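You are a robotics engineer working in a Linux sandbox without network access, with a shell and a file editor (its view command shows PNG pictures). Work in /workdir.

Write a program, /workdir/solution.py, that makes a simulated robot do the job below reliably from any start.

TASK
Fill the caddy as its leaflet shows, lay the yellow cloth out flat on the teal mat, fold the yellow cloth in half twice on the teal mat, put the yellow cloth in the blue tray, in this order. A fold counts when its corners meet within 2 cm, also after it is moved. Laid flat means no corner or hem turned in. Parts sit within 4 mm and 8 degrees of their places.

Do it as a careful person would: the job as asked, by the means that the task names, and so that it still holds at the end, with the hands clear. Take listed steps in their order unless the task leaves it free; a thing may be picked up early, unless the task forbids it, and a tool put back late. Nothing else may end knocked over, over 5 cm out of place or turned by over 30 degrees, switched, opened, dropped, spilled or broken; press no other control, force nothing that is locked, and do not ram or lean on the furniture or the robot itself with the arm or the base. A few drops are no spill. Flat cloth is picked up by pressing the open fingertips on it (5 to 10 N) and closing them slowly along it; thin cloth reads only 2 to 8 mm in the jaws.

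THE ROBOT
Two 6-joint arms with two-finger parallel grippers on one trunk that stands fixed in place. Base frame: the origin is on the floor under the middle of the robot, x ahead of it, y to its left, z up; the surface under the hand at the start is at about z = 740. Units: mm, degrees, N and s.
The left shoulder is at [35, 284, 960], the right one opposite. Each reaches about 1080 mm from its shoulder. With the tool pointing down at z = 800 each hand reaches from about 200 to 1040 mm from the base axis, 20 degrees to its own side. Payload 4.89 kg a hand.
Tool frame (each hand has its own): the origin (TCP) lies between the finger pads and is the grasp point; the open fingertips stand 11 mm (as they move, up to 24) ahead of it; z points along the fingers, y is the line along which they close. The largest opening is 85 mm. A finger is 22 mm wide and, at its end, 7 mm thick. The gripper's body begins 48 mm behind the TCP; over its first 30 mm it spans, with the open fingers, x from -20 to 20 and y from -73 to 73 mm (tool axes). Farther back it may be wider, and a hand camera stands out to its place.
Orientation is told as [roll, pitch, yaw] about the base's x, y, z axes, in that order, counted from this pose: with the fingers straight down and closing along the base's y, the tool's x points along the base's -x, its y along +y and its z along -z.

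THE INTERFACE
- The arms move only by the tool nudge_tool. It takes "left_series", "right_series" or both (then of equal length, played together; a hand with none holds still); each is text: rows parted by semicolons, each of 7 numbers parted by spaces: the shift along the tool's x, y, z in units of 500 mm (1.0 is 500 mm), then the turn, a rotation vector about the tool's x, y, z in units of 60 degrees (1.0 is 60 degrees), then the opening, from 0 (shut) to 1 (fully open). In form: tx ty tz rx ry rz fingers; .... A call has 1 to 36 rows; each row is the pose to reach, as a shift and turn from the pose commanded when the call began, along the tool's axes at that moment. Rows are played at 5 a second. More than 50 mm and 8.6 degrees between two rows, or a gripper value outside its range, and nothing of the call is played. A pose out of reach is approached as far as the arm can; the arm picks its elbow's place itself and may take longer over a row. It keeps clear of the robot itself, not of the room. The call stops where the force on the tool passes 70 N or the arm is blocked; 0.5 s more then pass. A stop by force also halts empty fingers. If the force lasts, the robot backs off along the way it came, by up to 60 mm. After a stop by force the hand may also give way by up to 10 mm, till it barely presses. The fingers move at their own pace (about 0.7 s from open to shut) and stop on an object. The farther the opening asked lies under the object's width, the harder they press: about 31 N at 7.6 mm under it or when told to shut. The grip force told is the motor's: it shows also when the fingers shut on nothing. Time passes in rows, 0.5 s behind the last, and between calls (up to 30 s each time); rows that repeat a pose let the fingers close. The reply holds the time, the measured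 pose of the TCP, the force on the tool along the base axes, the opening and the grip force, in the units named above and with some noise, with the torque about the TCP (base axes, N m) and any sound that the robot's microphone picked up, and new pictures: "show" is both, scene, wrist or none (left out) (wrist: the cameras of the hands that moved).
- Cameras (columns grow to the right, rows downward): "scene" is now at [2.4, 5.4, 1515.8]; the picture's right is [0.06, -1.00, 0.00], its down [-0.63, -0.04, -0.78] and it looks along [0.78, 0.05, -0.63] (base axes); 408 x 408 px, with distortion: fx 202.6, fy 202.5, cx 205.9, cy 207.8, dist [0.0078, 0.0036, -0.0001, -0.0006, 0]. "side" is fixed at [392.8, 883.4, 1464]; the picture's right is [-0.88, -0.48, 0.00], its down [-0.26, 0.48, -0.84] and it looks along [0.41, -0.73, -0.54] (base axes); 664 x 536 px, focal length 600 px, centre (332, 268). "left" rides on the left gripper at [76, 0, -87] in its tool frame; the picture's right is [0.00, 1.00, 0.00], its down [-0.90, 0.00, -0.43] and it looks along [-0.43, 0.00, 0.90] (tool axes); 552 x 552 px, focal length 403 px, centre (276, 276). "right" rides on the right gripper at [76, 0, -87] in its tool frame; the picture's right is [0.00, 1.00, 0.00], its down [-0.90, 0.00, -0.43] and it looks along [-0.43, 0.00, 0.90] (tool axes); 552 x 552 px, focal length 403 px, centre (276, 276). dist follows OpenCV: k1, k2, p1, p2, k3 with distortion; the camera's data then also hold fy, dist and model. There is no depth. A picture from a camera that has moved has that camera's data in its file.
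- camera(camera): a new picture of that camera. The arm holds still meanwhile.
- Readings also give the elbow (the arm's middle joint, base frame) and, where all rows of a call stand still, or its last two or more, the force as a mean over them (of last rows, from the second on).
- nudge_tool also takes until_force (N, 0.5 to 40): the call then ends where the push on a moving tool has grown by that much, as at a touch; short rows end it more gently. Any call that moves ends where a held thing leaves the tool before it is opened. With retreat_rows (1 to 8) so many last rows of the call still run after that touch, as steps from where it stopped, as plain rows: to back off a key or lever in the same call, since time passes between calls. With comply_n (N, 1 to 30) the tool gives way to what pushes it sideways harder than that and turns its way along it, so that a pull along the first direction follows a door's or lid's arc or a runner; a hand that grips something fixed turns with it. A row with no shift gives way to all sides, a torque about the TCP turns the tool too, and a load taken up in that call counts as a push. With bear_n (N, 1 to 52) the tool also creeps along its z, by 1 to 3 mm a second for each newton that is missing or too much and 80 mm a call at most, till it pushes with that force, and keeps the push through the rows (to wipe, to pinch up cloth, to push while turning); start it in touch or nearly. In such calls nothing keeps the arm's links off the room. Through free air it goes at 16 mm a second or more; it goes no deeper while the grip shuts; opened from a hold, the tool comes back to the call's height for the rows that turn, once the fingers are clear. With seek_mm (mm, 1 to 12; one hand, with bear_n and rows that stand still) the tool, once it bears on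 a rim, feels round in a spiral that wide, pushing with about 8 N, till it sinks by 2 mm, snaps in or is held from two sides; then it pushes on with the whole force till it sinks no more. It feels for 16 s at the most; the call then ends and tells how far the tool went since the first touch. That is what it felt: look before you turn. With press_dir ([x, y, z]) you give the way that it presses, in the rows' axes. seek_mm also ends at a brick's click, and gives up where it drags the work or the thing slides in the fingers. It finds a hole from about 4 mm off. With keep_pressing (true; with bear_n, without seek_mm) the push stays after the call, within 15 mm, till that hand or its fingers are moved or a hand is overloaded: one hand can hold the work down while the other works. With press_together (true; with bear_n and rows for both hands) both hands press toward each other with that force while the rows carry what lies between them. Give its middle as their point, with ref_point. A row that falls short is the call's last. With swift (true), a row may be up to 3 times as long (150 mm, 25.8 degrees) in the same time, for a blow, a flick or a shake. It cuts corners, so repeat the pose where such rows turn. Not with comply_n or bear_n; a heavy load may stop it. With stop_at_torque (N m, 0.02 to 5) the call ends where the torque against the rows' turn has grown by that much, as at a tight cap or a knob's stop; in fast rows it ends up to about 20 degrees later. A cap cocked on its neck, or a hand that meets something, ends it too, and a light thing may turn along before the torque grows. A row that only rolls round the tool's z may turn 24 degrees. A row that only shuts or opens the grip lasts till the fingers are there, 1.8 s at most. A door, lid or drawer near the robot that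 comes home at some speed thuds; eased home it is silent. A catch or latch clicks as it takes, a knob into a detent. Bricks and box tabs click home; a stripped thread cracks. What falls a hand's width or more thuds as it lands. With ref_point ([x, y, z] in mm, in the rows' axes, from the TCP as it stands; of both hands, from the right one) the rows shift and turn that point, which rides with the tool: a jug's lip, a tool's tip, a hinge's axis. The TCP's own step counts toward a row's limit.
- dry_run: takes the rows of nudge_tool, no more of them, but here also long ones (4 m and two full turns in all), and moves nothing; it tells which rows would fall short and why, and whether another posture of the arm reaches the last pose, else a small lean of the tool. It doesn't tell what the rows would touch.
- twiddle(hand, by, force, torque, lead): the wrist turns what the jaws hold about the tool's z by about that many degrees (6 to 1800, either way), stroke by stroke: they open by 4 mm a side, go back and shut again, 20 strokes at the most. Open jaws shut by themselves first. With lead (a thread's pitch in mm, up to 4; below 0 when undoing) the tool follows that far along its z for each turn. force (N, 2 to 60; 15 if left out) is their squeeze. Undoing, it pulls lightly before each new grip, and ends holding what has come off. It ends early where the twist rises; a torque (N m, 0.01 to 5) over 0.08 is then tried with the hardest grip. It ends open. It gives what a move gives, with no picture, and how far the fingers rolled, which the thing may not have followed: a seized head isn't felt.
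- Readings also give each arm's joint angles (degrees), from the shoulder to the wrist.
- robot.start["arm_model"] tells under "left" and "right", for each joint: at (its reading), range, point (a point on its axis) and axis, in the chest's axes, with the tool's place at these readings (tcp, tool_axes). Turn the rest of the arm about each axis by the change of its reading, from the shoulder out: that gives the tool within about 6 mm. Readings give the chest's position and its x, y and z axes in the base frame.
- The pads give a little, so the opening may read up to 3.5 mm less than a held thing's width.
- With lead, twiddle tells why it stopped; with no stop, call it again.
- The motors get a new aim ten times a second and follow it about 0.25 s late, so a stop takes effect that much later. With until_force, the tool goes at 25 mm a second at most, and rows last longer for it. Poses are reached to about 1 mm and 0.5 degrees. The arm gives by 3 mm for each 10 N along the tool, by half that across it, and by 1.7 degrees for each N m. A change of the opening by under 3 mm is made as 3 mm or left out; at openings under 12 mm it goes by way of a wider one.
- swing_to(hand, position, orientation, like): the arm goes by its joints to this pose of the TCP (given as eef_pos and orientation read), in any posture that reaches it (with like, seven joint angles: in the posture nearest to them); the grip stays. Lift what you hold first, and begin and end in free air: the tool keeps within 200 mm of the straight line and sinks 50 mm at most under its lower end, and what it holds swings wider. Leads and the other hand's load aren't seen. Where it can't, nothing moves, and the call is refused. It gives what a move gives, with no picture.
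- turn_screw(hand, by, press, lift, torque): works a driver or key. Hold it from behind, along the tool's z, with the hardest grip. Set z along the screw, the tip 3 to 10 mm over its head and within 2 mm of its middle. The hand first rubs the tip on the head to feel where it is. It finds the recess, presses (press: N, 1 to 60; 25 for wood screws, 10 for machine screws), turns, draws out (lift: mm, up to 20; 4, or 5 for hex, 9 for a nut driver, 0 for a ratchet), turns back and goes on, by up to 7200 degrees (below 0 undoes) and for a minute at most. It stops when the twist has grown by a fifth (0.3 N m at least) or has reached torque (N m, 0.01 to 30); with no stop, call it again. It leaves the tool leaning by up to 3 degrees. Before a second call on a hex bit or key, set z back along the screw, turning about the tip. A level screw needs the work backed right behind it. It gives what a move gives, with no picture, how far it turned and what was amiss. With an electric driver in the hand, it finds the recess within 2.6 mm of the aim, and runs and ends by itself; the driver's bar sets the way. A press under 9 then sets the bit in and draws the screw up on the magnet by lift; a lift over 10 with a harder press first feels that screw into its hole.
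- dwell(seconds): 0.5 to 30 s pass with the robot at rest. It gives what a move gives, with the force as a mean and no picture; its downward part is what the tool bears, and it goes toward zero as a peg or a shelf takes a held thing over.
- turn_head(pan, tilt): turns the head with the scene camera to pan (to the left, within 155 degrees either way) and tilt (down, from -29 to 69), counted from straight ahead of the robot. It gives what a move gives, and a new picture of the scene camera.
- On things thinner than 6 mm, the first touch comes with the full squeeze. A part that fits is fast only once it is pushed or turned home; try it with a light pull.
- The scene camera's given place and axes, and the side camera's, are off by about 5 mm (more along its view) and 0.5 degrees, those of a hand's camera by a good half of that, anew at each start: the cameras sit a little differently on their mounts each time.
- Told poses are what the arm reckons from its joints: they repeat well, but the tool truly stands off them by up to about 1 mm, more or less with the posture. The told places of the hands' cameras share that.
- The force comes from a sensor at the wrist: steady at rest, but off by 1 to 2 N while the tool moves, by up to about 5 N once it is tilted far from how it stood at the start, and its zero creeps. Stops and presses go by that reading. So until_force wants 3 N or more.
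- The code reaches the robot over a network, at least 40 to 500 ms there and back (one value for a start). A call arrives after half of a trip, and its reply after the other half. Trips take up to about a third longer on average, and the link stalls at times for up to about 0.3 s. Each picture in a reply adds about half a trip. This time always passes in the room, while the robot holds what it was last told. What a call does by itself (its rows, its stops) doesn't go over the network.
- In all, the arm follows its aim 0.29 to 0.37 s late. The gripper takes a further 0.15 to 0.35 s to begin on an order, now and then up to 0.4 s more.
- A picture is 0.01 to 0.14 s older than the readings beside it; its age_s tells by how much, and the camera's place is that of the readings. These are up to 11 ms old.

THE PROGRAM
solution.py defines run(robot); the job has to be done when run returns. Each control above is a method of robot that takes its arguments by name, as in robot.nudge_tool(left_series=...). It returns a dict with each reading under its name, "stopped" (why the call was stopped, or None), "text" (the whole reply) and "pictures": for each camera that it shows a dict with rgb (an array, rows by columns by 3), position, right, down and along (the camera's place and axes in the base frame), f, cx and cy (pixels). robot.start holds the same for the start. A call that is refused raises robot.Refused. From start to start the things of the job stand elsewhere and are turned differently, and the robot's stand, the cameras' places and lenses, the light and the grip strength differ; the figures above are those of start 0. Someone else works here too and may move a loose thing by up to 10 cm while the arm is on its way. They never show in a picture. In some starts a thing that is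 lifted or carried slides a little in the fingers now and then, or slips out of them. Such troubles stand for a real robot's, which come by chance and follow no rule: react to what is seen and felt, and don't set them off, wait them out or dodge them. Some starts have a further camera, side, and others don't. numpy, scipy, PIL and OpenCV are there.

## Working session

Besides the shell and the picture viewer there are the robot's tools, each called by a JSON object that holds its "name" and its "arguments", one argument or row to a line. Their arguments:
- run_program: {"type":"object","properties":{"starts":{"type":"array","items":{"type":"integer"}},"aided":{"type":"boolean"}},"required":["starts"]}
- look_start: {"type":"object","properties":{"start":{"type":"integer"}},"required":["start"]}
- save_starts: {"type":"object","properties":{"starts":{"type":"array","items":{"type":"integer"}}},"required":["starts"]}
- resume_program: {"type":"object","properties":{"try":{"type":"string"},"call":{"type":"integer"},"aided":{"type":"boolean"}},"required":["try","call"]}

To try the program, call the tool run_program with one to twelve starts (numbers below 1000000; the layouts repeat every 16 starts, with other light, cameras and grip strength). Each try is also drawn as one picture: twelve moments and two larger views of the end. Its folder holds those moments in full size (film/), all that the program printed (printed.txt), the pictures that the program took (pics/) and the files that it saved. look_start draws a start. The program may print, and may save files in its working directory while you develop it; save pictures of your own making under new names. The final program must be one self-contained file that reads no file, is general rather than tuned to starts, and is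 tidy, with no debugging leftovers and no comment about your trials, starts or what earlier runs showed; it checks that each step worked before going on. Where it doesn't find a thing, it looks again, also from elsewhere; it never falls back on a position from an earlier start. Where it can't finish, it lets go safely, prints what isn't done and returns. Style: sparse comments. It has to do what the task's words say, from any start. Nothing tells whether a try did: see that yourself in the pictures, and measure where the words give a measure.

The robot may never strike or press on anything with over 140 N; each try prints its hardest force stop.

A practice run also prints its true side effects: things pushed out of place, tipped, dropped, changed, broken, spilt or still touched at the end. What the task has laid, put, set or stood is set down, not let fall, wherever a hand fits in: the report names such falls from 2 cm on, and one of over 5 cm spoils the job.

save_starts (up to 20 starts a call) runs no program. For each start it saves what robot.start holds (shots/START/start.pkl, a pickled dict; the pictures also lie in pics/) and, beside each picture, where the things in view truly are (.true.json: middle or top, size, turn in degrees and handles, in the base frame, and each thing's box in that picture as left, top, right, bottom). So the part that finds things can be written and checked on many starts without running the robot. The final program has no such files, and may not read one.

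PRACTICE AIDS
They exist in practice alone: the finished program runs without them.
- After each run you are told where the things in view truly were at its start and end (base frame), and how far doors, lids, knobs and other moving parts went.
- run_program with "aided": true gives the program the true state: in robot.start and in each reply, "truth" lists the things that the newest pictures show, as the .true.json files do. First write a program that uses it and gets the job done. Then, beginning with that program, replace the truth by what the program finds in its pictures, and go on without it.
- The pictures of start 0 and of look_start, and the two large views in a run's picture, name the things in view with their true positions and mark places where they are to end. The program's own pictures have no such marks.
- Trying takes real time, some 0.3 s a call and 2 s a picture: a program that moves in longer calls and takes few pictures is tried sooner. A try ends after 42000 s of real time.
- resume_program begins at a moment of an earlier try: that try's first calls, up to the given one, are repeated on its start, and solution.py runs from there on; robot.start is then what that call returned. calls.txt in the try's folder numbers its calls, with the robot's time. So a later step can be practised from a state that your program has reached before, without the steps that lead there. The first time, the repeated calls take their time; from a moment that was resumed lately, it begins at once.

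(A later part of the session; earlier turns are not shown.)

```bash
cd /workdir && cat src/g_fingers.py src/i_run.py dev/f_common.py dev/f_all.py dev/f_x.py dev/build.sh
```

```text
# ---------------------------------------------------------------- handling cloth

OUTER = {"left": 1.0, "right": -1.0}


class Grip:
    """Where a hand's fingertips are, in the mat's axes. They close along out, and a bank points them away from it."""

    def __init__(self, place, z, side, out=180.0, lean=0.0, bank=0.0):
        self.place, self.z, self.side, self.out = np.array(place[:2], float), z, side, out
        self.lean, self.bank = lean, bank

    def but(self, **changes):
        changed = copy.copy(self)
        vars(changed).update(changes)
        return changed


def middle_of(grips):
    return np.mean([grip.place for grip in grips.values()], 0)


def moved(grips, shift, angle=0.0):
    """The same grips, turned about their middle and shifted together."""
    middle = middle_of(grips)
    return {hand: grip.but(place=middle + shift + spin(angle)[:2, :2] @ (grip.place - middle), out=grip.out + angle)
            for hand, grip in grips.items()}


def abreast(middle, span, z, lean=0.0):
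    return {hand: Grip(middle + np.array([0.0, side * span / 2]), z, side, lean=lean) for hand, side in OUTER.items()}


class Fingers:
    """The ways in which the hands take, slide, carry and let go of cloth."""

    GIVE = 0.3

    def __init__(self, bench):
        self.bench, self.rig = bench, bench.rig
        self.empty = dict.fromkeys(HANDS, 0.5)

    def feel_empty(self):
        """Notes what the jaws read when they are shut on nothing."""
        self.rig.grip(dict.fromkeys(HANDS, 0.0))
        self.empty = {hand: self.rig.gap(hand) for hand in HANDS}
        note("empty", self.empty)
        self.rig.grip(dict.fromkeys(HANDS, WIDE))

    def pose(self, grip, gap=0.0, above=0.0):
        out = self.bench.mat[3] + grip.out
        yaw = out + 90 * grip.side
        axes = turn(at(toward(out + 90), 0), grip.bank) @ axes_of(pose_of((0, 0, 0), yaw, grip.lean))
        tips = self.bench.on_mat(*grip.place, grip.z + above + 11 * abs(axes[2, 0]))
        pose = pose_with(tips - tip_ahead(gap) * axes[:, 2], axes)
        pose[3] = yaw + wrap(pose[3] - yaw)
        return pose

    def tips(self, hand):
        """Where the shut fingertips are, in the mat's axes."""
        tips = backed(self.rig.pose(hand), -tip_ahead(0))[:3]
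        return at(own_axes(tips, self.bench.mat), tips[2] - self.bench.table)

    def in_reach(self, hand, pose):
        """The pose, tipped outward about the shut fingertips as far as the arm needs."""
        arm, tips = self.rig.arms[hand], backed(pose, -tip_ahead(0))[:3]
        for tilt in range(0, 63, 3):
            axes = turn(at(toward(arm.bearing(tips) - 90), 0), tilt) @ axes_of(pose)
            tipped = backed(pose_with(tips, axes), tip_ahead(0))
            if arm.solve(tipped)[0] >= 12 or axes[2, 2] > -0.55:
                break
        return tipped

    @staticmethod
    def check(stopped):
        if stopped:
            raise Setback(stopped)

    def holds(self, hand):
        return self.rig.gaps[hand] == 0 and self.rig.gap(hand) > self.empty[hand] + 0.25

    def rise(self, *hands, by=70.0):
        self.rig.move({h: [self.in_reach(h, shifted(self.rig.pose(h), z * UP)) for z in (15, by)] for h in hands},
                      step=22, settle=0)

    # -- a pinch from above

    def orient(self, hand, grip, gap):
        """Gives the grip its best side for the camera and its best lean; returns what they cost."""
        arm, best = self.rig.arms[hand], (np.inf, grip.side, 0.0)
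        for lean in (0, 8, -8, 16, -16, 24, -24, 31, -31, 37, -37):
            for side in (1, -1) if abs(lean) / 7 < best[0] else ():
                poses = [self.pose(grip.but(side=side, lean=lean), *how) for how in ((gap, 0), (0, 25))]
                if arm.reaches(*poses, spare=9):
                    room = self.bench.clearance(poses[:1], gap)[0]
                    cost = abs(lean) / 7 + abs(arm.solve(poses[0])[1]) / 120 + max(0, 24 - room) / 3
                    if room > 6 and cost < best[0]:
                        best = (cost, side, lean)
        cost, grip.side, grip.lean = best
        return cost

    def hover(self, hand, grip, back):
        pose = backed(self.pose(grip, WIDE), back)
        while self.rig.arms[hand].solve(pose)[0] < 12:
            pose = self.bench.drawn_in(hand, pose, 8)
        self.check(self.bench.travel(hand, pose, WIDE, settle=2))
        return self.rig.view(hand)

    def pinch(self, hand, grip, gap, force=8.0):
        """Presses the open fingertips on the cloth and shuts them along it."""
        rig = self.rig
        self.check(rig.go(hand, self.in_reach(hand, self.pose(grip, gap, 60)), self.pose(grip, gap, 22), gap=gap, step=18, settle=3))
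        zero = rig.force(hand)[2]
        rig.go(hand, self.pose(grip, gap, -8), step=5, until_force=3)
        for _ in range(4):
            push = rig.force(hand)[2] - zero
            note("press", round(push, 1), self.tips(hand))
            if abs(push - force) < 0.25 * force:
                break
            rig.go(hand, shifted(rig.pose(hand), -(self.GIVE * (force - push) + 1.3 * (push < 2)) * UP), settle=2)
        here, gaps = rig.pose(hand), np.linspace(gap, 0, int(gap / 4.4) + 2)
        rig.play({hand: [(backed(here, tip_ahead(a) - tip_ahead(gap)), b) for a, b in zip(gaps, gaps[1:])]
                  + [(backed(here, tip_ahead(0) - tip_ahead(gap)), 0.0)] * 3})
        self.rise(hand, by=30)
        note("@@pinched", grip.place, grip.out, grip.lean, rig.gap(hand))
        return self.holds(hand)

    # -- at the table's edge

    def slide(self, presses, gap, shift, angle=0.0):
        """Presses the fingertips lightly on the cloth, and moves it with them."""
        rig = self.rig
        self.check(rig.move({h: [self.in_reach(h, self.pose(p, gap, 70)), self.pose(p, gap, 25)] for h, p in presses.items()},
                            gaps=dict.fromkeys(presses, gap), step=30, settle=1))
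        zero = {h: rig.force(h) for h in presses}
        rig.move({h: [self.pose(p, gap, 5)] for h, p in presses.items()}, step=8, settle=0)
        for _ in range(4):
            rig.move({h: [rig.pose(h)] for h in presses}, settle=5, bear_n=5)
            if min((rig.force(h) - zero[h])[2] for h in presses) > 1.8:
                break
        presses = {h: p.but(z=p.z + (rig.pose(h) - self.pose(p, gap))[2]) for h, p in presses.items()}
        note("pressed", [(p.z, rig.force(h) - zero[h]) for h, p in presses.items()])
        ways = [moved(presses, share * shift, share * angle) for share in np.linspace(0, 1, 2 + int(abs(angle) / 10))[1:]]
        stopped = rig.move({h: [self.pose(way[h], gap) for way in ways] for h in presses}, step=10, bear_n=5)
        note("@@slid", shift, angle, stopped, [(self.tips(h), rig.force(h) - zero[h]) for h in presses])
        self.rise(*presses)

    def clamp(self, grips, gap=66.0, bank=62.0):
        """Takes cloth that droops over the table's edge by its faces: the lower finger comes up under it."""
        rig = self.rig

        def poses(*stations):
            return {hand: [self.pose(grip.but(place=grip.place + (g / 2 * toward(bank)[0] - out, 0), bank=bank), g,
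                                     g / 2 * toward(bank)[1] + above) for out, above, g in stations]
                    for hand, grip in grips.items()}

        self.check(rig.move(poses((45, 40, gap), (45, -42, gap)), gaps=dict.fromkeys(grips, gap)))
        self.check(rig.move(poses((0, -42, gap)), step=8, until_force=8))
        note("@@under", [g.place for g in grips.values()], eyes=grips)
        self.check(rig.move(poses((0, -17, gap), (8, 0, gap)), step=7, settle=0))
        note("@@scooped", eyes=grips)
        gaps = np.r_[np.linspace(gap, 0, 4)[1:], 0]
        rig.play({hand: list(zip(way, gaps)) for hand, way in poses(*[(8, 0, g) for g in gaps]).items()})
        note("@@clamped", [rig.gap(h) for h in grips], eyes=grips)

    def lift(self, grips):
        self.sweep(grips, (8, 10, 62), (-8, 45, 55), settle=0)

    # -- in the air

    def sweep(self, grips, *stations, step=20, settle=2):
        """Carries the cloth through stations: how far toward out from the grips, how high, and how banked."""
        self.check(self.rig.move({
            hand: [self.in_reach(hand, self.pose(grip.but(place=grip.place + along * toward(grip.out), bank=bank), 0, above))
                   for along, above, bank in stations] for hand, grip in grips.items()}, step=step, settle=settle))
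        note("@@swept" if settle else "swept", stations[-1], [(self.rig.gap(h), self.tips(h).round()) for h in grips])
        if not all(map(self.holds, grips)):
            raise Setback("the cloth has slipped from the fingers")

    def stretch(self, most):
        """Parts the hands till the cloth between them is taut; returns how far apart they may stay."""
        rig = self.rig
        span = norm(self.tips("left") - self.tips("right"))
        apart = at(toward(self.bench.mat[3] + 90), 0) * max(most - span, 0) / 2
        stopped = rig.move({h: [shifted(rig.pose(h), side * apart)] for h, side in OUTER.items()}, step=3, until_force=3)
        note("stretch", span, norm(self.tips("left") - self.tips("right")), stopped, rig.force("left"), rig.force("right"))
        return norm(self.tips("left") - self.tips("right")) - (10 if stopped else 4)

    def drop(self, *hands):
        self.rig.grip(dict.fromkeys(hands, 50.0), rows=1)
        self.rise(*hands)

    def slip_out(self, grips, rising=0.1):
        """Lifts the upper finger off the cloth and draws the lower one out from under it."""
        rig, rows = self.rig, {}
        for hand, grip in grips.items():
            gap, here = rig.gap(hand) + 16, rig.pose(hand)
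            closing = axes_of(here)[:, 1]
            here = shifted(here, 8 * closing * np.sign(closing[2]))
            out = at(toward(self.bench.mat[3] + grip.out), rising)
            rows[hand] = [(shifted(here, far * out), gap) for far in (0, 0, 0, 0, 5, 10, 16, 23, 30, 38)]
        rig.play(rows)
        self.rise(*grips)


def run(robot):
    bench = Bench(robot)
    Filler(bench).run(bench.survey())
    Cloth(bench).run()
    bench.park("right")

# ---- development only
import json as _json, traceback as _tb, time as _time, pickle as _pk, re as _re
_LOG = open("log.txt", "w")
_STATE = {"n": 0, "truth": None, "clock": 0, "robot": None, "side": False}
_T0 = _time.time()
np.set_printoptions(suppress=True, linewidth=400, precision=1)
def true(name):
    return next((t for t in _STATE["truth"] or [] if t["name"] == name), None)
def cloth_truth():
    t = true("yellow cloth")
    if not t: return "?"
    c = np.array(t["own_corners"]); d = lambda i, j: round(norm(c[i] - c[j])); m = _STATE.get("mat", np.zeros(6))
    own = np.c_[own_axes(c, m), c[:, 2] - m[2]].round().astype(int)
    return "T " + " ".join(",".join(map(str, p)) for p in own) + f" o={t['lies_open']} d={d(0, 1)},{d(1, 2)},{d(2, 3)},{d(3, 0)},{d(0, 2)},{d(1, 3)}"
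class Late(BaseException): pass
def _draw(show, name):
    m = show.middle; g = np.arange(-230, 230.); mat = _STATE["mat"]
    m = np.clip(m, show.origin + 250, show.origin + 410)
    X, Y = np.meshgrid(m[0] - g, m[1] - g, indexing="ij")
    v = show._views[-1]; im = v.sample(v.rgb, v.project(placed(np.dstack([X, Y, np.full(X.shape, 3.)]), mat))).clip(0, 255).astype(np.uint8)
    px = lambda p: (int(m[1] - p[1] + 230), int(m[0] - p[0] + 230))
    for p, c in zip(show.points[::3], show.cut[::3]): cv2.circle(im, px(p), 0, (255, 0, 255) if c else (0, 0, 0))
    for c in show.corners: cv2.circle(im, px(c.tip), 7, (255, 0, 0), 1); cv2.putText(im, f"{c.merit:.1f}", px(c.tip + (0, -9)), 0, .5, (255, 0, 0), 1)
    t = true("yellow cloth")
    for k, c in enumerate(t["own_corners"] if t else []):
        c = own_axes(c, mat); cv2.drawMarker(im, px(c), (0, 0, 255), cv2.MARKER_CROSS, 8); cv2.putText(im, str(k), px(c + (0, 18)), 0, .5, (0, 0, 255), 1)
    cv2.imwrite(name, im[..., ::-1], [cv2.IMWRITE_JPEG_QUALITY, 90])
def note(*a, show=None, also=None, eyes=()):
    tag = str(a[0]); extra = ""; n = _STATE["n"]
    if tag.startswith("@@") and _STATE["aided"]:
        for cam in list(eyes) or ["side" if _STATE["side"] else "scene"]:
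            rgb = _STATE["robot"].camera(camera=cam)["pictures"][cam]["rgb"]
            cv2.imwrite(f"p_{n:04d}_{cam}.jpg", np.asarray(rgb)[..., ::-1], [cv2.IMWRITE_JPEG_QUALITY, 92])
        extra = cloth_truth()
    elif tag.startswith("@") and not tag.startswith("@@"): extra = cloth_truth()
    line = " ".join(map(str, a))
    if "Traceback" not in line: line = line.replace("\n", " ")
    line = _re.sub(r"np\.float\d+|array|np\.int\d+", "", line); line = _re.sub(r"(\d\.\d\d)\d+", r"\1", line); line = _re.sub(r"(\d)\.(?=[\] ,])", r"\1", line); line = _re.sub(r" +", " ", line).replace("([", "[").replace("])", "]").replace("[ ", "[")
    print(f"[{n} {_STATE['clock']:.0f}s {_time.time()-_T0:.0f}r]", line, "|", extra, file=_LOG, flush=True)
    if show is not None and show.found: _draw(show, f"o_{n:04d}.jpg")
    if also is not None and also.found: _draw(also, f"o_{n:04d}b.jpg")
    if _time.time() - _T0 > _STATE.get("cap", 1e9) or tag in _STATE.get("until", ()):
        _STATE["cap"] = 1e9; _STATE["until"] = (); raise Late()
_init = Outline.__init__
def _keep(self, bench, views, *a):
    self._views = list(views); _init(self, bench, self._views, *a)
Outline.__init__ = _keep
class Spy:
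    def __init__(s, r):
        s._r = r; s.start = r.start; s.Refused = r.Refused; s._t = open("truth.jsonl", "w")
        _STATE.update(truth=r.start.get("truth"), robot=s, side="side" in r.start["pictures"], aided="truth" in r.start)
    def __getattr__(s, name):
        def call(**k):
            r = getattr(s._r, name)(**k); _STATE["n"] += 1
            _STATE["clock"] = r.get("clock", _STATE["clock"])
            rec = {"n": _STATE["n"], "name": name, "opts": {a: b for a, b in k.items() if "series" not in a}, "stopped": r.get("stopped")}
            rec.update({a: b for a, b in r.items() if a.startswith(HANDS) and "joint" not in a and "elbow" not in a})
            if r.get("pictures"):
                rec["cam"] = {c: np.array(p["position"]).tolist() for c, p in r["pictures"].items()}
                if r.get("truth"): _STATE["truth"] = rec["truth"] = r["truth"]
            rec["say"] = [l for l in r.get("text", "").split("\n") if not l.startswith(("left_", "right_", "chest", "head", "clock", "left joints", "right joints", "taken"))]
            print(_json.dumps(rec, default=float), file=s._t, flush=True)
            return r
        return call
def save_state(bench):
    first = bench.rig.robot.start; _STATE['mat'] = bench.mat
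    _pk.dump({"start": {k: first[k] for k in ("arm_model", "chest position")}, "gains": bench.rig.gains, "mounts": bench.rig.mounts, "side": _STATE["side"],
              **{k: getattr(bench, k) for k in ("table", "mat", "caddy", "block", "tray", "edge")}}, open("state.pkl", "wb"))
def resumed(robot, folder, gaps=None):
    """A bench as it stood after the caddy was filled in that run."""
    s = _pk.load(open(f"/workdir/runs/{folder}/state.pkl", "rb"))
    robot.start.setdefault("pictures", {})
    spy = Spy(robot); spy.start = {**robot.start, **s["start"], "pictures": {}}
    bench = Bench(spy); _STATE.update(side=s["side"], aided=True)
    for k in ("table", "mat", "caddy", "block", "tray", "edge"): setattr(bench, k, s[k])
    bench.rig.gains, bench.rig.mounts = s["gains"], s["mounts"]
    for p in bench.parts:
        w = placed(p.seat, bench.caddy); p.where, p.seated = stand(w, w[2], bench.caddy[3]), True
    for h in HANDS:
        if bench.rig.gap(h) < 13: bench.rig.gaps[h] = 0.0
    save_state(bench)
    return bench
def run(robot):
    _STATE["cap"] = CAP
    try:
        bench = Bench(Spy(robot))
        views = bench.survey()
        note(bench.rig.mounts, bench.mat, bench.caddy, bench.tray, bench.edge)
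        Filler(bench).run(views)
        save_state(bench); note("FILLED")
        Cloth(bench).run()
        bench.park("right")
        note("DONE")
    except Late:
        note("LATE")
    except Exception:
        note(_tb.format_exc()); print(_tb.format_exc()[-200:])
CAP = 4500
def run(robot):
    try:
        bench = resumed(robot, "039_start5"); c = Cloth(bench)
        c.xy = np.array([-15.0, -15.0])
        c.run()
        note("@@end")
    except Late:
        note("LATE")
    except Exception:
        note(_tb.format_exc()); print(_tb.format_exc()[-200:]); note("@@end")
#!/bin/bash
# build.sh [footer]  : joins src/*.py and an optional development footer into solution.py
cd /workdir; cat src/[a-z]_*.py $@ > solution.py; python3 -m py_compile solution.py && wc -l solution.py
```

```bash
cd /workdir && cat src/d_bench.py src/f_outline.py
```

```text
# ---------------------------------------------------------------- the work bench

@functools.lru_cache(maxsize=None)
def hand_balls(gap):
    """Balls (x, y, z, radius) in tool axes that cover the hand and its camera."""
    points = np.vstack([(a + b) / 2 for block in gripper_blocks(gap)[:4]
                        for a, b in itertools.combinations_with_replacement(block, 2)])
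    points = np.unique(np.rint(points), axis=0)
    return np.vstack([np.c_[points, np.zeros(len(points))], [0, 0, -95, 45], [0, 0, -160, 48],
                      [*(CAMERA + [5, 0, -15]), 32], [45, 0, -115, 22], [-50, 0, -125, 30]])


def eye_pose(target, distance, yaw, lean, above=6.0):
    """The tool pose whose camera sees the target at this distance, some degrees above the picture's middle."""
    axes = axes_of(pose_of((0, 0, 0), yaw, lean))
    along = axes @ turn([0, 1, 0], above - CAMERA_TILT) @ UP
    return pose_of(target - distance * along - axes @ CAMERA, yaw, lean)


class Bench:
    """What is known of the table, and how to get about over it."""

    def __init__(self, robot):
        self.rig = Rig(robot)
        self.table = 740.0
        self.mat = self.caddy = self.block = self.tray = self.edge = None
        self.parts = [Part("mould", "purple")] + [Part(kind, colour) for kind in RINGS for colour in ("white", "pink")]
        self.holds = {}

    def on_mat(self, x, y, z=0.0):
        return placed([x, y, z], self.mat)

    def ground(self, xy):
        if self.caddy is not None and (np.abs(own_axes(xy, self.caddy)) < (115, 85)).all():
            return self.table + CADDY_FLOOR
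        return self.table + MAT_HEIGHT * (np.abs(own_axes(xy, self.mat)).max() < MAT_SIDE / 2 + 12)

    def columns(self, skip=None):
        """What stands in the way, as upright cylinders (x, y, top, radius)."""
        found = [np.c_[placed(part.columns[:, :3], part.where), part.columns[:, 3]]
                 for part in self.parts if part.where is not None and part is not skip]
        if self.caddy is not None:
            rings = np.array([(side * x, y, z, r) for x, y, _, r, z in RINGS.values() for side in (-1, 1)])
            found.append(np.c_[placed(rings[:, :3], self.caddy), rings[:, 3]])
            found.append(np.c_[placed(sheet_of(170, 110, CADDY_FLOOR + 4, 4), self.caddy), np.full(16, 38)])
        if self.block is not None:
            found.append(np.c_[placed([(x, 0, 35) for x in (-28, 0, 28)], self.block), np.full(3, 32)])
        if self.tray is not None:
            found.append(np.c_[placed(rectangle(212, 212, TRAY_RIM, 14), self.tray), np.full(56, 8)])
        return np.vstack(found + [[0, 0, 0, 0]])

    def clearance(self, poses, gap, skip=None, load=None):
        """The least room, at each pose, between the hand with its load and what stands on the table."""
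        balls = hand_balls(round(gap))
        if load is not None:
            balls = np.vstack([balls, np.c_[load, np.zeros(len(load))]])
        columns, room = self.columns(skip), []
        for pose in poses:
            points = balls[:, :3] @ axes_of(pose).T + pose[:3]
            near = columns[(np.linalg.norm(columns[:, :2] - pose[:2], axis=1) < 260) | (columns[:, 3] == 0)]
            beside = np.linalg.norm(points[:, None, :2] - near[:, :2], axis=2) - near[:, 3]
            free = np.maximum(beside, points[:, None, 2] - near[:, 2]).min(1)
            if self.mat is not None:
                # The leaflet leans back behind the mat.
                ahead, aside = (own_axes(points, self.mat) - (MAT_SIDE / 2 + 45, -110)).T
                free = np.minimum(free, np.maximum(0.9 * (0.45 * (points[:, 2] - self.table) - ahead), -aside))
            free = np.minimum(free, np.where(balls[:, 3] > 0, points[:, 2] - self.table, np.inf))
            room.append((free - balls[:, 3]).min())
        return np.array(room)

    def drawn_in(self, hand, pose, by):
        return shifted(pose, at(-by * unit(pose[:2] - self.rig.arms[hand].base[:2]), 0))

    def route(self, hand, goal, gap, skip=None, load=None):
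        """The lowest of a few simple ways to the goal that stays in reach and clear of things."""
        arm = self.rig.arms[hand]
        start, goal = self.rig.pose(hand), arm.unwound(goal)
        need = min(14.0, self.clearance([start, goal], gap, skip, load).min() - 2)
        spare = min(4.0, arm.solve(start)[0] - 1)
        across = at(unit(spin(90)[:2, :2] @ (goal - start)[:2]), 0)
        lowest = min(start[2], goal[2])
        for z in [0.0, *np.arange(lowest + 20, max(lowest + 200, self.table + 300), 20)]:
            for inward, aside in ((0, 0), (60, 0), (0, 70), (0, -70), (130, 0), (220, 0)):
                ends = [at_height(p, max(p[2], z)) for p in (start, goal)]
                ends = [p if arm.reaches(p, spare=spare) else self.drawn_in(hand, p, 8 - arm.solve(p)[0]) for p in ends]
                vias = [shifted(self.drawn_in(hand, ends[0] + share * (ends[1] - ends[0]), inward), aside * across)
                        for share in (0.25, 0.75) if inward or aside]
                path = [start, ends[0], *vias, ends[1], goal]
                path = [b for a, b in zip(path, path[1:]) if norm(b - a) > 1e-6] or [goal]
                steps = [p for a, b in zip([start] + path, path) for p in np.linspace(a, b, int(norm(b - a) / 12) + 2)]
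                if arm.reaches(*steps, spare=spare) and all(
                        self.clearance([p], gap, skip, load)[0] >= need for p in steps):
                    return path
        raise Trouble(f"no free way for the {hand} hand")

    def travel(self, hand, goal, gap=None, **options):
        """Takes a hand to the goal. One that holds a part keeps its grip."""
        hold = self.holds.get(hand)
        gap = self.rig.gaps[hand] if gap is None or hold else gap
        path = self.route(hand, goal, max(gap, self.rig.gap(hand)), hold and hold.part, hold and hold.load())
        return self.rig.go(hand, *path, gap=gap, **options)

    def park(self, hand):
        """Takes a hand out of the other's way and out of the pictures."""
        arm = self.rig.arms[hand]
        side = np.sign(arm.base[1])
        y = side * np.clip(side * self.mat[1] + 420, 380, 620)
        goal = pose_of((540, y, self.table + 280), arm.bearing((540, y)))
        if norm(self.rig.pose(hand)[:3] - goal[:3]) > 30:
            self.travel(hand, goal, WIDE)

    def look(self, hand, xy, distance=330.0, roll=0.0, lean=0.0):
        """A picture of a place on the table, from as nearly this side and distance as the arm allows."""
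        arm = self.rig.arms[hand]
        target, yaw = at(xy, self.table + 15), arm.bearing(xy) + roll
        tilts = [lean + more * np.sign(np.cos(np.radians(roll))) for more in (0, 7, 14, 21)]
        poses = [eye_pose(target, distance, yaw, tilt) for tilt in tilts]
        poses = [at_height(pose, max(pose[2], self.table + 150 + 90 * (hand in self.holds))) for pose in poses]
        pose = next((p for p in poses if arm.reaches(p, spare=15)), poses[-1])
        while not arm.reaches(pose, spare=15) and norm(pose[:2] - arm.base[:2]) > 400:
            pose = self.drawn_in(hand, pose, 10)
        self.travel(hand, pose, WIDE, settle=2)
        return self.rig.view(hand)

    def spot(self, shape, views, xy, span, least, supported=0.55, allowed=None, z=None):
        """Where the pictures show this shape within span of xy, or None."""
        best = (0.0, None)
        for view in views:
            for where, score in shape.candidates([view], at(xy, self.table if z is None else z), span, allowed):
                if score >= least:
                    where = shape.fit([view], where, reaches=(12, 7, 4, 2))
                    support, seen = shape.support(view, where)
                    if support > supported and seen > 0.45 and score * support * seen > best[0]:
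                        best = (score * support * seen, where)
        return best[1]

    def search(self, name, finder, first, hands=HANDS):
        """Looks here and there over the table till the finder has its thing."""
        places = [(x, y) for y in (0, 220, 420, -220, -420, 620) for x in (-90, 90)]
        places = [self.on_mat(x, y)[:2] for x, y in places]
        for k, xy in enumerate([first, first] + sorted(places, key=lambda p: norm(p - first))):
            hand = max(hands, key=lambda h: 250 * (h == "left") - norm(xy - self.rig.arms[h].base[:2]))
            self.park(other(hand))
            found = finder(self.look(hand, xy, 340, roll=(0, 70, -40)[min(k, 2)]), xy)
            if found is not None:
                return found
        raise Trouble(f"the {name} is nowhere to be seen")

    def find_mat(self):
        rig = self.rig
        views = [rig.view(name, picture) for name, picture in rig.robot.start["pictures"].items() if name != "side"]
        for pan in (0, 30, -30, None):
            where, score = next(MAT.candidates(views, np.array([800.0, 0.0, self.table]), 600))
            if score > 0.5:
                self.mat = stand(where, self.table, wrap(where[3], 90))
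                return
            if pan is not None:
                views = [rig.view("scene", rig.robot.turn_head(pan=pan, tilt=42)["pictures"]["scene"])]
        raise Trouble("the teal mat is nowhere to be seen")

    def find_caddy(self, *hands):
        first = self.on_mat(50, 380)[:2] if self.caddy is None else self.caddy[:2]
        self.caddy = self.search("caddy", lambda view, xy: self.spot(CADDY, [view], xy, 200, 0.5, 0.4), first, hands or HANDS)

    def find_tray(self):
        first = self.on_mat(-90, -335)[:2] if self.tray is None else self.tray[:2]
        self.tray = self.search("blue tray", lambda view, xy: self.spot(TRAY, [view], xy, 200, 0.6), first, ["right"])

    def find_edge(self, views):
        """How far the table's near edge lies from the mat's middle."""
        steps = -MAT_SIDE / 2 - np.arange(6.0, 200.0)
        grid = np.stack(np.meshgrid(steps, np.arange(-180.0, 180.0, 6.0), [0.0]), -1)[:, :, 0]
        found = []
        for view in views:
            pixels = view.project(placed(grid, self.mat))
            pale, seen = view.sample(view.colour("white"), pixels) > 0.5, view.sample(view.clear, pixels) > 0.9
            for row, shown in zip(pale, seen):
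                k = np.argmin(row)
                if k > 5 and shown[:k + 8].all() and not row[k:k + 8].any() and own_axes(view.place, self.mat)[0] > steps[k] + 5:
                    found.append(steps[k] + 0.5)
        return float(np.median(found)) if len(found) >= 10 else None

    def survey(self):
        """Finds the fixtures and measures how the hands' cameras sit."""
        rig = self.rig
        self.find_mat()
        for _ in range(3):
            self.find_caddy()
            views = [self.look("left", self.caddy[:2], *how)
                     for how in ((225, 0, 0), (250, -75, -10), (270, -150, -20), (260, 110, -15))]
            mount, caddy = CADDY.calibrate(views, self.caddy, 1.0)
            if min(CADDY.support(view, caddy)[0] for view in views) > 0.8:
                break
        else:
            raise Trouble("the pictures of the caddy do not agree")
        rig.mounts["left"], self.caddy, self.table = mount, caddy, caddy[2]
        self.park("left")
        self.mat[2] = self.table
        views = [self.look("right", self.on_mat(x, y)[:2], *how) for x, y, *how in
                 ((-20, -20, 400, 0, 0), (-110, -110, 230, -100, -15), (-20, -40, 380, 150, -20), (-100, -110, 240, 60, -15))]
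        self.mat = MAT.fit(views[:1], self.mat, reaches=(30, 14, 7, 3))
        rig.mounts["right"], mat = MAT.calibrate(views, self.mat, 0.1)
        self.mat = stand(mat, self.table, mat[3])
        self.edge = self.find_edge(views)
        if self.edge is None:
            self.edge = self.search("table's edge", lambda view, _: self.find_edge([view]), self.on_mat(-MAT_SIDE / 2, 0)[:2])
        self.find_tray()
        return views


def other(hand):
    return HANDS[1 - HANDS.index(hand)]


# ---------------------------------------------------------------- seeing the cloth

CLOTH_SIDE = 295.0


class Corner:
    """A corner of an anticlockwise outline, with the straight edges that leave it forward and backward."""

    def __init__(self, points, k):
        self.edges, self.runs, middles = [], [], []
        for way in (1, -1):
            line = points[(k + way * np.arange(5, 150)) % len(points)]
            middle = line[:35].mean(0)
            edge = np.linalg.svd(line[:35] - middle)[2][0]
            edge *= np.sign(edge @ (line[34] - line[0]))
            astray = np.abs((line - middle) @ left_of(edge)) > 3 + 0.1 * np.arange(len(line))
            self.edges.append(edge), middles.append(middle), self.runs.append(5 + np.argmax(np.r_[astray, True]))
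        self.angle = (heading(self.edges[1]) - heading(self.edges[0])) % 360
        self.out = heading(-self.edges[0] - self.edges[1])
        along = np.linalg.lstsq(np.c_[self.edges[0], -self.edges[1]], middles[1] - middles[0], rcond=None)[0]
        meeting = middles[0] + along[0] * self.edges[0]
        self.blunt = float(np.linalg.norm(points - meeting, axis=1).min())
        self.tip = meeting if self.blunt < 6 else points[k]
        # How much it looks like one of the cloth's own corners, lying flat.
        self.merit = (ramp(abs(self.angle - 86), 48, 10) * ramp(self.blunt, 14, 3)
                      * (0.3 + 0.7 * ramp(min(self.runs), 20, 70)))


class Outline:
    """The cloth's outline at the height of the table, in the mat's axes, from one or more pictures."""

    def __init__(self, bench, views, about, thickness=1.0):
        origin = np.rint(about) - 330
        ground = origin + np.stack(np.meshgrid(np.arange(660.0), np.arange(660.0)), -1)
        places = placed(np.dstack([ground, np.full(ground.shape[:2], MAT_HEIGHT + thickness)]), bench.mat)
        on_mat = np.abs(ground).max(-1) < MAT_SIDE / 2 - 6
        cloth, seen = np.ones_like(on_mat), np.zeros_like(on_mat)
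        for view in views:
            pixels = view.project(places)
            yellow, teal, black = (view.sample(view.colour(name), pixels) for name in ("yellow", "teal", "black"))
            open_mat, hidden = (cv2.dilate(m, np.ones((7, 7))) > 0.5 for m in (np.maximum(yellow, teal), black))
            known = (view.sample(view.clear, pixels) > 0.9) & np.where(on_mat, open_mat, ~hidden | (yellow > 0.5))
            cloth &= (yellow > 0.5) | ~known
            seen |= known
        mask = cv2.morphologyEx((cloth & seen).astype(np.uint8), cv2.MORPH_OPEN, np.ones((2, 2)))
        contours = cv2.findContours(mask, cv2.RETR_EXTERNAL, cv2.CHAIN_APPROX_NONE)[0]
        self.share = max(map(cv2.contourArea, contours), default=0.0) / CLOTH_SIDE ** 2
        self.corners, self.found = [], self.share > 0.03
        if not self.found:
            return
        contour = max(contours, key=cv2.contourArea)
        contour = contour[::int(np.sign(cv2.contourArea(contour, True))), 0].astype(float)
        contour = ndimage.gaussian_filter1d(contour, 1.5, axis=0, mode="wrap")
        lengths = np.r_[0, np.cumsum(np.linalg.norm(np.diff(contour, axis=0), axis=1))]
        cells = np.column_stack([np.interp(np.arange(lengths[-1]), lengths, c) for c in contour.T])
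        self.points = cells + origin - 0.5
        inside = cv2.drawContours(0 * mask, [cells.astype(np.int32)], 0, 1, -1)
        self.origin, self.depths = origin, cv2.distanceTransform(inside, cv2.DIST_L2, 5)
        self.middle = origin + np.argwhere(inside)[:, ::-1].mean(0)
        self.cut = ndimage.minimum_filter(seen, 7)[tuple(cells[:, ::-1].astype(int).T)] == 0
        self.whole = self.cut.sum() < 8
        ahead, back = (np.roll(self.points, k, 0) - self.points for k in (-16, 16))
        angles = np.degrees(np.arctan2(back[:, 1], back[:, 0]) - np.arctan2(ahead[:, 1], ahead[:, 0])) % 360
        peaks = (angles == ndimage.minimum_filter1d(angles, 31, mode="wrap")) & (angles < 140)
        peaks &= ~ndimage.maximum_filter1d(self.cut, 45, mode="wrap")
        self.corners = [Corner(self.points, k) for k in np.flatnonzero(peaks)]

    def depth(self, xy):
        """How far these places lie inside the outline."""
        return ndimage.map_coordinates(self.depths, (xy - self.origin).T[::-1], order=0).T

    def corner_near(self, xy, within):
        near = [corner for corner in self.corners if norm(corner.tip - xy) < within]
        return max(near, key=lambda corner: corner.merit - 0.01 * norm(corner.tip - xy), default=None)

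    def box(self):
        """The tightest rectangle's corners: near left, near right, far right, far left."""
        box = cv2.boxPoints(cv2.minAreaRect(self.points.astype(np.float32))).astype(float)
        return np.array(sorted(box, key=lambda p: (heading(p - box.mean(0)) - 90) % 360))

    def tip_near(self, xy):
        corner = self.corner_near(xy, 30)
        return corner.tip if corner else self.points[np.argmin(np.linalg.norm(self.points - xy, axis=1))]

    def quad(self):
        """The four corners in the order of box."""
        return np.array([self.tip_near(xy) for xy in self.box()])

    def nearest_at(self, y):
        """How near to the robot the cloth comes at this y, over a finger's width."""
        strips = [self.points[np.abs(self.points[:, 1] - y - aside) < 1.5, 0] for aside in (-8, 0, 8)]
        return float(np.mean([x.min() if len(x) else np.inf for x in strips]))

    def open_hem(self):
        """Whether the side toward the robot looks like a whole hem with both its corners."""
        left, right = (self.corner_near(xy, 60) for xy in self.box()[:2])
        return bool(self.share > 0.68 and left and right and min(left.merit, right.merit) > 0.2
                    and 235 < norm(left.tip - right.tip) < 310 and abs(heading(left.tip - right.tip) - 90) < 35)

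    def flat(self, lenience=0):
        corners = [self.corner_near(xy, 30) for xy in self.box()]
        return (self.share > 0.94 - 0.01 * lenience and sides_of(self.quad()).min() > CLOTH_SIDE - 11 - 3 * lenience
                and sides_of(self.box()).min() > CLOTH_SIDE - 6 - lenience
                and all(c and c.blunt < 5 + lenience and abs(c.angle - 90) < 22 + 3 * lenience for c in corners))


def sides_of(quad):
    return np.linalg.norm(quad - np.roll(quad, -1, 0), axis=1)
```

```bash
cd /workdir && cat src/e_caddy.py
```

```text
# ---------------------------------------------------------------- filling the caddy

class Part:
    """A part of the set: how it looks, how it is held and where it belongs in the caddy."""

    # width in the jaws, squeeze, height of the hold, how far ahead of the TCP the hold lies, height, radius
    SIZES = {"mould": (46.0, 5.0, 11.5, 17.0, 16.0, 25.0), "pot": (41.5, 5.0, 32.0, 7.0, 41.0, 21.0),
             "cup": (55.0, 7.0, 52.0, 7.0, 62.0, 28.0), "rod": (9.0, 7.0, 92.0, 10.0, 110.0, 5.0)}

    def __init__(self, kind, colour):
        self.kind, self.colour, self.name = kind, colour, f"{colour} {kind}"
        self.width, self.squeeze, self.hold, self.ahead, self.height, self.radius = self.SIZES[kind]
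        self.opening, self.lift = self.width + 19, 58 if kind == "rod" else 26
        self.where, self.seated = None, False
        if kind == "mould":
            self.shape, self.seat, self.rim = MOULD, at(MOULD_SEAT, CADDY_FLOOR), 6.0
            self.columns = np.array([(x, 0, self.height, self.radius) for x in (-28, 0, 28)])
            self.foot = oblong(102, 47, 0, 24)
        else:
            x, y, _, _, top = RINGS[kind]
            self.shape = None if kind == "rod" else {"pot": pot_shape, "cup": cup_shape}[kind](colour)
            self.seat, self.rim = np.array([SIDES[colour] * x, y, CADDY_FLOOR]), min(top - CADDY_FLOOR, 30)
            self.columns = np.array([(0, 0, self.height, self.radius)])
            self.foot = circle(self.radius, 0, 14)

    def grasp(self, where, yaw, lean):
        axes = axes_of(pose_of((0, 0, 0), yaw, lean))
        hold = self.hold + (11 * abs(np.sin(np.radians(lean))) if self.kind == "mould" else 0)
        return pose_of(where[:3] + hold * UP - self.ahead * axes[:, 2], yaw, lean)


class Hold:
    """How a part sits in a hand."""

    def __init__(self, rig, hand, part, where):
        self.rig, self.hand, self.part, self.lean = rig, hand, part, rig.pose(hand)[4]
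        self.take(where)
        self.foot[1] = 0.0

    def take(self, where):
        pose = self.rig.pose(self.hand)
        self.foot = (where[:3] - pose[:3]) @ axes_of(pose)
        self.axes = axes_of(pose).T @ tilt_of(where) @ spin(where[3])

    def where(self):
        pose = self.rig.pose(self.hand)
        axes = axes_of(pose) @ self.axes
        tilt = np.degrees(np.cross(UP, axes[:, 2]))
        return np.r_[pose[:3] + axes_of(pose) @ self.foot, heading(axes[:, 0]), tilt[:2]]

    def pose_for(self, goal, yaw):
        """The tool pose that stands the part upright at the goal."""
        axes = spin(goal[3] if self.part.kind == "mould" else yaw) @ self.axes.T
        return pose_with(goal[:3] - axes @ self.foot, axes)

    def load(self):
        """Points of the part in tool axes, with room for it to slide down."""
        return np.vstack([self.part.foot + z * UP for z in (-10, min(self.part.height, 30))]) @ self.axes.T + self.foot

    def lost(self):
        return self.rig.reply[self.hand + "_gripper_force"] < 0.8

    def measure(self, view, touched=False):
        """Finds where the part has slid to in the fingers. After a touch its height is known."""
        part, expected, yaw = self.part, self.where(), self.rig.pose(self.hand)[3]
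        shape = held_shape(part.kind, self.rig.gap(self.hand))
        ahead, aside = (np.r_[toward(yaw + a), 0, 0, 0, 0] for a in (0, 90))
        swing = np.roll(aside, 4) - np.radians(part.hold) * ahead
        sway = np.roll(ahead, 4) + np.radians(part.hold) * aside
        twist = [YAW] * (part.kind == "mould")
        enough = 0.6 if twist else 0.85
        where = shape.fit([view], expected, [X, Y] + twist, (7, 4, 2))
        best = (shape.support(view, where)[0] * (norm(where[:2] - expected[:2]) < 2), where)
        free = [(0.1 if touched else 8) * Z, (5 if twist else 1) * ahead, 0.7 * aside, (2 if touched else 0.7) * swing, 2 * sway]
        starts = itertools.product((0,) if touched else (0, 6, 12, 18), (0, 4, -4, 9, -9), (0, 4, -4))
        for drop, a, b in sorted(starts, key=lambda s: s[0] / 3 + abs(s[1]) + abs(s[2])):
            if best[0] < enough:
                where = shape.fit([view], expected - drop * Z + a * swing + b * sway, free + twist, (12, 7, 4, 2), firm=2.0)
                best = max(best, (shape.support(view, where)[0] - 0.01 * (abs(a) + abs(b)), where), key=lambda pair: pair[0])
        note("hold", round(best[0], 2), np.r_[own_axes(best[1], expected), (best[1] - expected)[2:]])
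        if best[0] > enough - 0.15:
            self.take(best[1])


class Filler:
    """Puts the parts into the caddy in the leaflet's order."""

    LEANS = (0, 9, -9, 17, -17, 25, -25, 33, -33)

    def __init__(self, bench):
        self.bench, self.rig = bench, bench.rig

    def run(self, views):
        bench = self.bench
        bench.park("right")
        for part in bench.parts:
            if part.kind != "rod":
                part.where = self.spot(part, views, bench.mat[:2], 300)
        self.find_block()
        for part in bench.parts:
            if part.where is None:
                self.find(part)
        for part in bench.parts:
            for _ in range(7):
                if not part.seated:
                    self.bring(part)
            if not part.seated:
                raise Trouble(f"the {part.name} is not in its place")

    def seat_of(self, part):
        caddy = self.bench.caddy
        where = placed(part.seat, caddy)
        return stand(where, where[2], caddy[3])

    # -- seeing the parts

    def spot(self, part, views, xy, span):
        """Where the pictures show this loose part, or None."""
        bench = self.bench

        def allowed(ground):
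            free = (np.abs(own_axes(ground, bench.caddy)) > (120, 90)).any(-1)
            free |= np.linalg.norm(ground - part.where[:2], axis=-1) < 20 if part.where is not None else False
            return free & (np.abs(own_axes(ground, bench.mat)[..., 0]) < MAT_SIDE / 2 + 45)

        least = {"mould": 0.7, "pot": 0.7, "cup": 0.72 if part.colour == "pink" else 0.55}[part.kind]
        for view in views:
            where = bench.spot(part.shape, [view], xy, span, least, 0.55, allowed, bench.ground(xy))
            if where is not None:
                where = part.shape.fit([view], stand(where, bench.ground(where), where[3]), reaches=(5, 3, 2))
                if part.kind == "mould":
                    where = max(where, where + 180 * YAW, key=lambda w: WELLS.support(view, w)[0])
                return where
        return None

    def spot_rods(self, view, xy, span):
        """Finds the block and which rod stands in which of its holes."""
        bench = self.bench
        block = bench.spot(BLOCK, [view], xy, span, 0.7)
        if block is None:
            return None
        bench.block = block
        holes = [stand(placed([x, 0, 0], block), bench.table + 5) for x in (-28, 28)]
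        waiting = [part for part in bench.parts if part.kind == "rod" and not part.seated]
        for part in waiting:
            shares = [view.shows("pink" if part.colour == "pink" else "pale", placed(np.outer(range(33, 52, 2), UP), hole))
                      for hole in holes]
            k = int(np.argmax([share for share, _ in shares]))
            part.where = holes[k] if shares[k][0] > 0.6 else None
        return block

    def find_block(self):
        bench = self.bench
        first = bench.on_mat(-150, 310)[:2] if bench.block is None else bench.block[:2]
        bench.search("rod block", lambda view, xy: self.spot_rods(view, xy, 200), first)

    def find(self, part):
        bench = self.bench
        if part.kind == "rod":
            self.find_block()
            if part.where is None:
                raise Trouble(f"the {part.name} is not in its block")
        else:
            first = bench.mat[:2] if part.where is None else part.where[:2]
            part.where = bench.search(part.name, lambda view, xy: self.spot(part, [view], xy, 220), first)

    def refresh(self, view, xy):
        """Takes note of loose parts that this picture shows somewhere else."""
        for part in self.bench.parts:
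            if part.kind != "rod" and not part.seated and part.where is not None and norm(part.where[:2] - xy) < 220:
                where = self.spot(part, [view], part.where[:2], 115)
                if where is not None:
                    part.where = where

    # -- planning

    def holds(self, hand, part, where, lean, rise, gap):
        """The yaws from which this hand can hold the part there, with a cost for each."""
        arm, found = self.rig.arms[hand], {}
        for yaw in (0, 180) if part.kind == "mould" else range(0, 360, 10):
            pose = part.grasp(where, where[3] + yaw, lean)
            if arm.reaches(pose, shifted(pose, rise * UP), backed(pose, 60)):
                room = self.bench.clearance([pose, backed(pose, 25)], gap, part).min()
                if room > 3:
                    spare, roll = arm.solve(pose)
                    found[yaw] = abs(roll) / 60 + max(0, 16 - room) / 3 + max(0, 25 - spare) / 10
                    if part.kind == "rod" and where is not part.where:
                        # From this side the rod's foot is seen against the bare plate.
                        found[yaw] += max(0, abs(wrap(yaw - 270)) - 30) / 15
        return found

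    def plan(self, hand, part, goals):
        """How this hand can take the part to one of the goals: the goal, the lean and both yaws."""
        best = (np.inf, None)
        for lean in self.LEANS:
            picks = self.holds(hand, part, part.where, lean, part.lift + 14, part.opening) if abs(lean) / 8 < best[0] else {}
            for goal in goals if picks else ():
                puts = self.holds(hand, part, goal, lean, part.rim + 24, part.width + 12)
                for a, b in itertools.product(picks, puts):
                    cost = picks[a] + puts[b] + abs(lean) / 8
                    if cost < best[0] and (a == b or part.kind != "mould"):
                        best = (cost, (goal, lean, part.where[3] + a, goal[3] + b))
        return best[1]

    def halfway(self, part):
        """Free spots on the mat, nearest to the left arm first, to hand a part over at."""
        bench = self.bench
        columns = bench.columns(part)
        spots = [bench.on_mat(x, y, MAT_HEIGHT) for x in range(-130, 131, 20) for y in range(-130, 131, 20)]
        room = [min(45, (np.linalg.norm(columns[:, :2] - s[:2], axis=1) - columns[:, 3]).min() - part.foot[:, 0].max())
                for s in spots]
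        base = self.rig.arms["left"].base[:2]
        order = sorted(range(len(spots)), key=lambda k: max(norm(spots[k][:2] - base), 820) - 4 * room[k])
        return [stand(spots[k], spots[k][2], yaw) for k in order[:6] for yaw in ((0, 90) if part.kind == "mould" else (0,))]

    # -- handling

    def bring(self, part):
        """One try at taking the part to its seat, or nearer to it."""
        bench = self.bench
        seat = self.seat_of(part)
        for hand, to_seat in (("left", True), ("right", True), ("right", False), ("left", False)):
            plan = self.plan(hand, part, [seat] if to_seat else self.halfway(part))
            if plan:
                break
        else:
            raise Trouble(f"the {part.name} is out of reach")
        goal, lean, pick_yaw, put_yaw = plan
        note("bring", part.name, hand, to_seat, lean, round(pick_yaw), round(put_yaw), part.where[:4].round(1))
        bench.park(other(hand))
        hold = self.pick(hand, part, pick_yaw, lean)
        if hold is not None:
            self.put(hold, goal, put_yaw, to_seat)

    def pick(self, hand, part, yaw, lean):
        """Takes the part up; returns the hold, or None if it has to be planned anew."""
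        bench, rig = self.bench, self.rig
        was = part.where
        bench.travel(hand, backed(part.grasp(was, yaw, lean), 60), WIDE, settle=2)
        view = rig.view(hand)
        if part.kind == "rod":
            seen = self.spot_rods(view, bench.block[:2], 115) is not None and part.where is not None
        else:
            self.refresh(view, was[:2])
            seen = part.where is not was
        if not seen:
            part.where = was
            self.find(part)
            return None
        if part.kind == "mould":
            yaw += wrap(part.where[3] - was[3])
        grasp = part.grasp(part.where, yaw, lean)
        note("seen", (part.where - was)[:4].round(1))
        if norm(part.where[:2] - was[:2]) > 12 or abs(wrap(yaw - rig.pose(hand)[3])) > 15 or \
                bench.clearance([grasp], part.opening, part)[0] < 1:
            return None
        rig.go(hand, backed(grasp, 45), gap=part.opening, settle=2)
        if rig.go(hand, grasp, step=5, settle=1, until_force=6):
            note("stopped", rig.reply["stopped"])
            rig.go(hand, backed(grasp, 60))
            return None
        rig.grip({hand: part.width - part.squeeze}, rows=3)
        here = rig.pose(hand)
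        note("gripped", rig.gap(hand), rig.reply[hand + "_gripper_force"], rig.reply["stopped"])
        where = part.where if part.kind == "mould" else stand(part.where, part.where[2], yaw)
        hold = bench.holds[hand] = Hold(rig, hand, part, where)
        rig.go(hand, shifted(here, part.lift * UP), step=10)
        note("lifted", rig.gap(hand), rig.reply[hand + "_gripper_force"], rig.reply["stopped"])
        return hold

    def carry(self, hold, goal):
        """Takes the hand to the goal; tells whether the part is still in it."""
        for _ in range(4):
            if hold.lost() or not self.bench.travel(hold.hand, goal, step=24, settle=2):
                break
            note("stopped", self.rig.reply["stopped"])
        return not hold.lost()

    def put(self, hold, goal, yaw, to_seat):
        """Carries the held part to the goal and sets it down there, or on the mat if it will not go in."""
        bench, rig, hand, part = self.bench, self.rig, hold.hand, hold.part
        touches = 0
        for attempt in range(8):
            if to_seat and attempt >= 5:
                (goal, yaw), to_seat = self.replan(hold, self.halfway(part)), False
            rim = part.rim if to_seat else 0.0
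            aside = at(toward(yaw) * 12 * (part.kind == "rod"), rim + 24)
            if not self.carry(hold, shifted(hold.pose_for(goal, yaw), aside)):
                break
            view = rig.view(hand)
            note("carried", rig.gap(hand), rig.reply[hand + "_gripper_force"])
            hold.measure(view, touches > 0)
            if to_seat and not self.caddy_in(view, part, yaw):
                note("CADDY MOVED")
                bench.find_caddy(hand)
                self.move_caddy(bench.caddy)
                goal, yaw = self.replan(hold, [self.seat_of(part)])
                continue
            goal = self.seat_of(part) if to_seat else goal
            down = hold.pose_for(goal, yaw)
            left = self.lower(hold, down, rim)
            if hold.lost() or not to_seat or left < (rim - 10 if touches and part.kind == "rod" else min(6, rim / 2 + 1)):
                break
            hold.take(hold.where() - (left - rim) * Z)
            touches += 1
        del bench.holds[hand]
        if hold.lost():
            note("LOST", hold.where())
            part.where = stand(hold.where(), bench.ground(hold.where()))
            self.find(part)
            return
        rig.grip({hand: part.width + 12}, rows=1)
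        rig.go(hand, backed(rig.pose(hand), 30), backed(rig.pose(hand), 65), step=15, settle=2)
        part.where = goal
        if to_seat:
            self.confirm(rig.view(hand), part)

    def replan(self, hold, goals):
        """The first of the goals, with a yaw, at which the part can be set down as it is held."""
        part = hold.part
        for goal in goals:
            yaws = self.holds(hold.hand, part, goal, hold.lean, part.rim + 24, part.width + 12)
            if yaws and (part.kind != "rod" or goal[2] > self.bench.table + MAT_HEIGHT + 1):
                return goal, goal[3] + min(yaws, key=yaws.get)
        raise Trouble(f"there is no place to set the {part.name} down")

    def lower(self, hold, down, rim):
        """Lowers the part till it bears; returns how far it stopped short."""
        rig, hand = self.rig, hold.hand
        rod = hold.part.kind == "rod"
        rig.go(hand, shifted(down, (rim + 14) * UP), shifted(down, (rim + 6) * UP), step=10, settle=2)
        rig.go(hand, shifted(down, -14 * UP), step=3, until_force=7 if rod else 3)
        note("down", (rig.pose(hand) - down)[:3].round(1), rig.force(hand))
        if rod and rig.pose(hand)[2] - down[2] > rim - 5 and not hold.lost():
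            rig.grip({hand: rig.gaps[hand]}, bear_n=7, seek_mm=3, press_dir=list(-UP @ axes_of(down)))
            note("seek", (rig.pose(hand) - down)[:3].round(1), rig.reply["stopped"])
        return rig.pose(hand)[2] - down[2]

    def confirm(self, view, part):
        """Checks that the part sits in its seat; if not, finds where it is."""
        self.move_caddy(CADDY.fit([view], self.bench.caddy, reaches=(4, 2), firm=1.0))
        seat = self.seat_of(part)
        if part.kind == "rod":
            share = view.shows("pink" if part.colour == "pink" else "pale", placed(np.outer(range(45, 100, 3), UP), seat))[0]
            part.seated, where = share > 0.8, seat
            note("confirm", round(share, 2))
        else:
            where = part.shape.fit([view], seat, reaches=(12, 7, 4, 2))
            support = part.shape.support(view, where)[0]
            part.seated = support > 0.5 and norm(where[:2] - seat[:2]) < 3.2 and abs(where[3] - seat[3]) < 6
            note("confirm", round(support, 2), (where - seat)[:4])
        part.where = seat if part.seated else where

    def caddy_in(self, view, part, yaw):
        """Measures the caddy anew; tells whether the picture shows the part's seat where it should be."""
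        caddy = CADDY.fit([view], self.bench.caddy, reaches=(9, 5, 3, 2))
        seat = placed(part.seat, caddy)
        shape, where = (CADDY, caddy) if part.kind == "mould" else (ring_shape(part.kind), stand(seat, seat[2], yaw))
        note("caddy", (caddy - self.bench.caddy)[:4].round(2), np.round(shape.support(view, where), 2))
        if shape.support(view, where)[0] < 0.55:
            return False
        self.move_caddy(caddy)
        return True

    def move_caddy(self, caddy):
        self.bench.caddy = caddy
        for part in self.bench.parts:
            if part.seated:
                part.where = self.seat_of(part)
```

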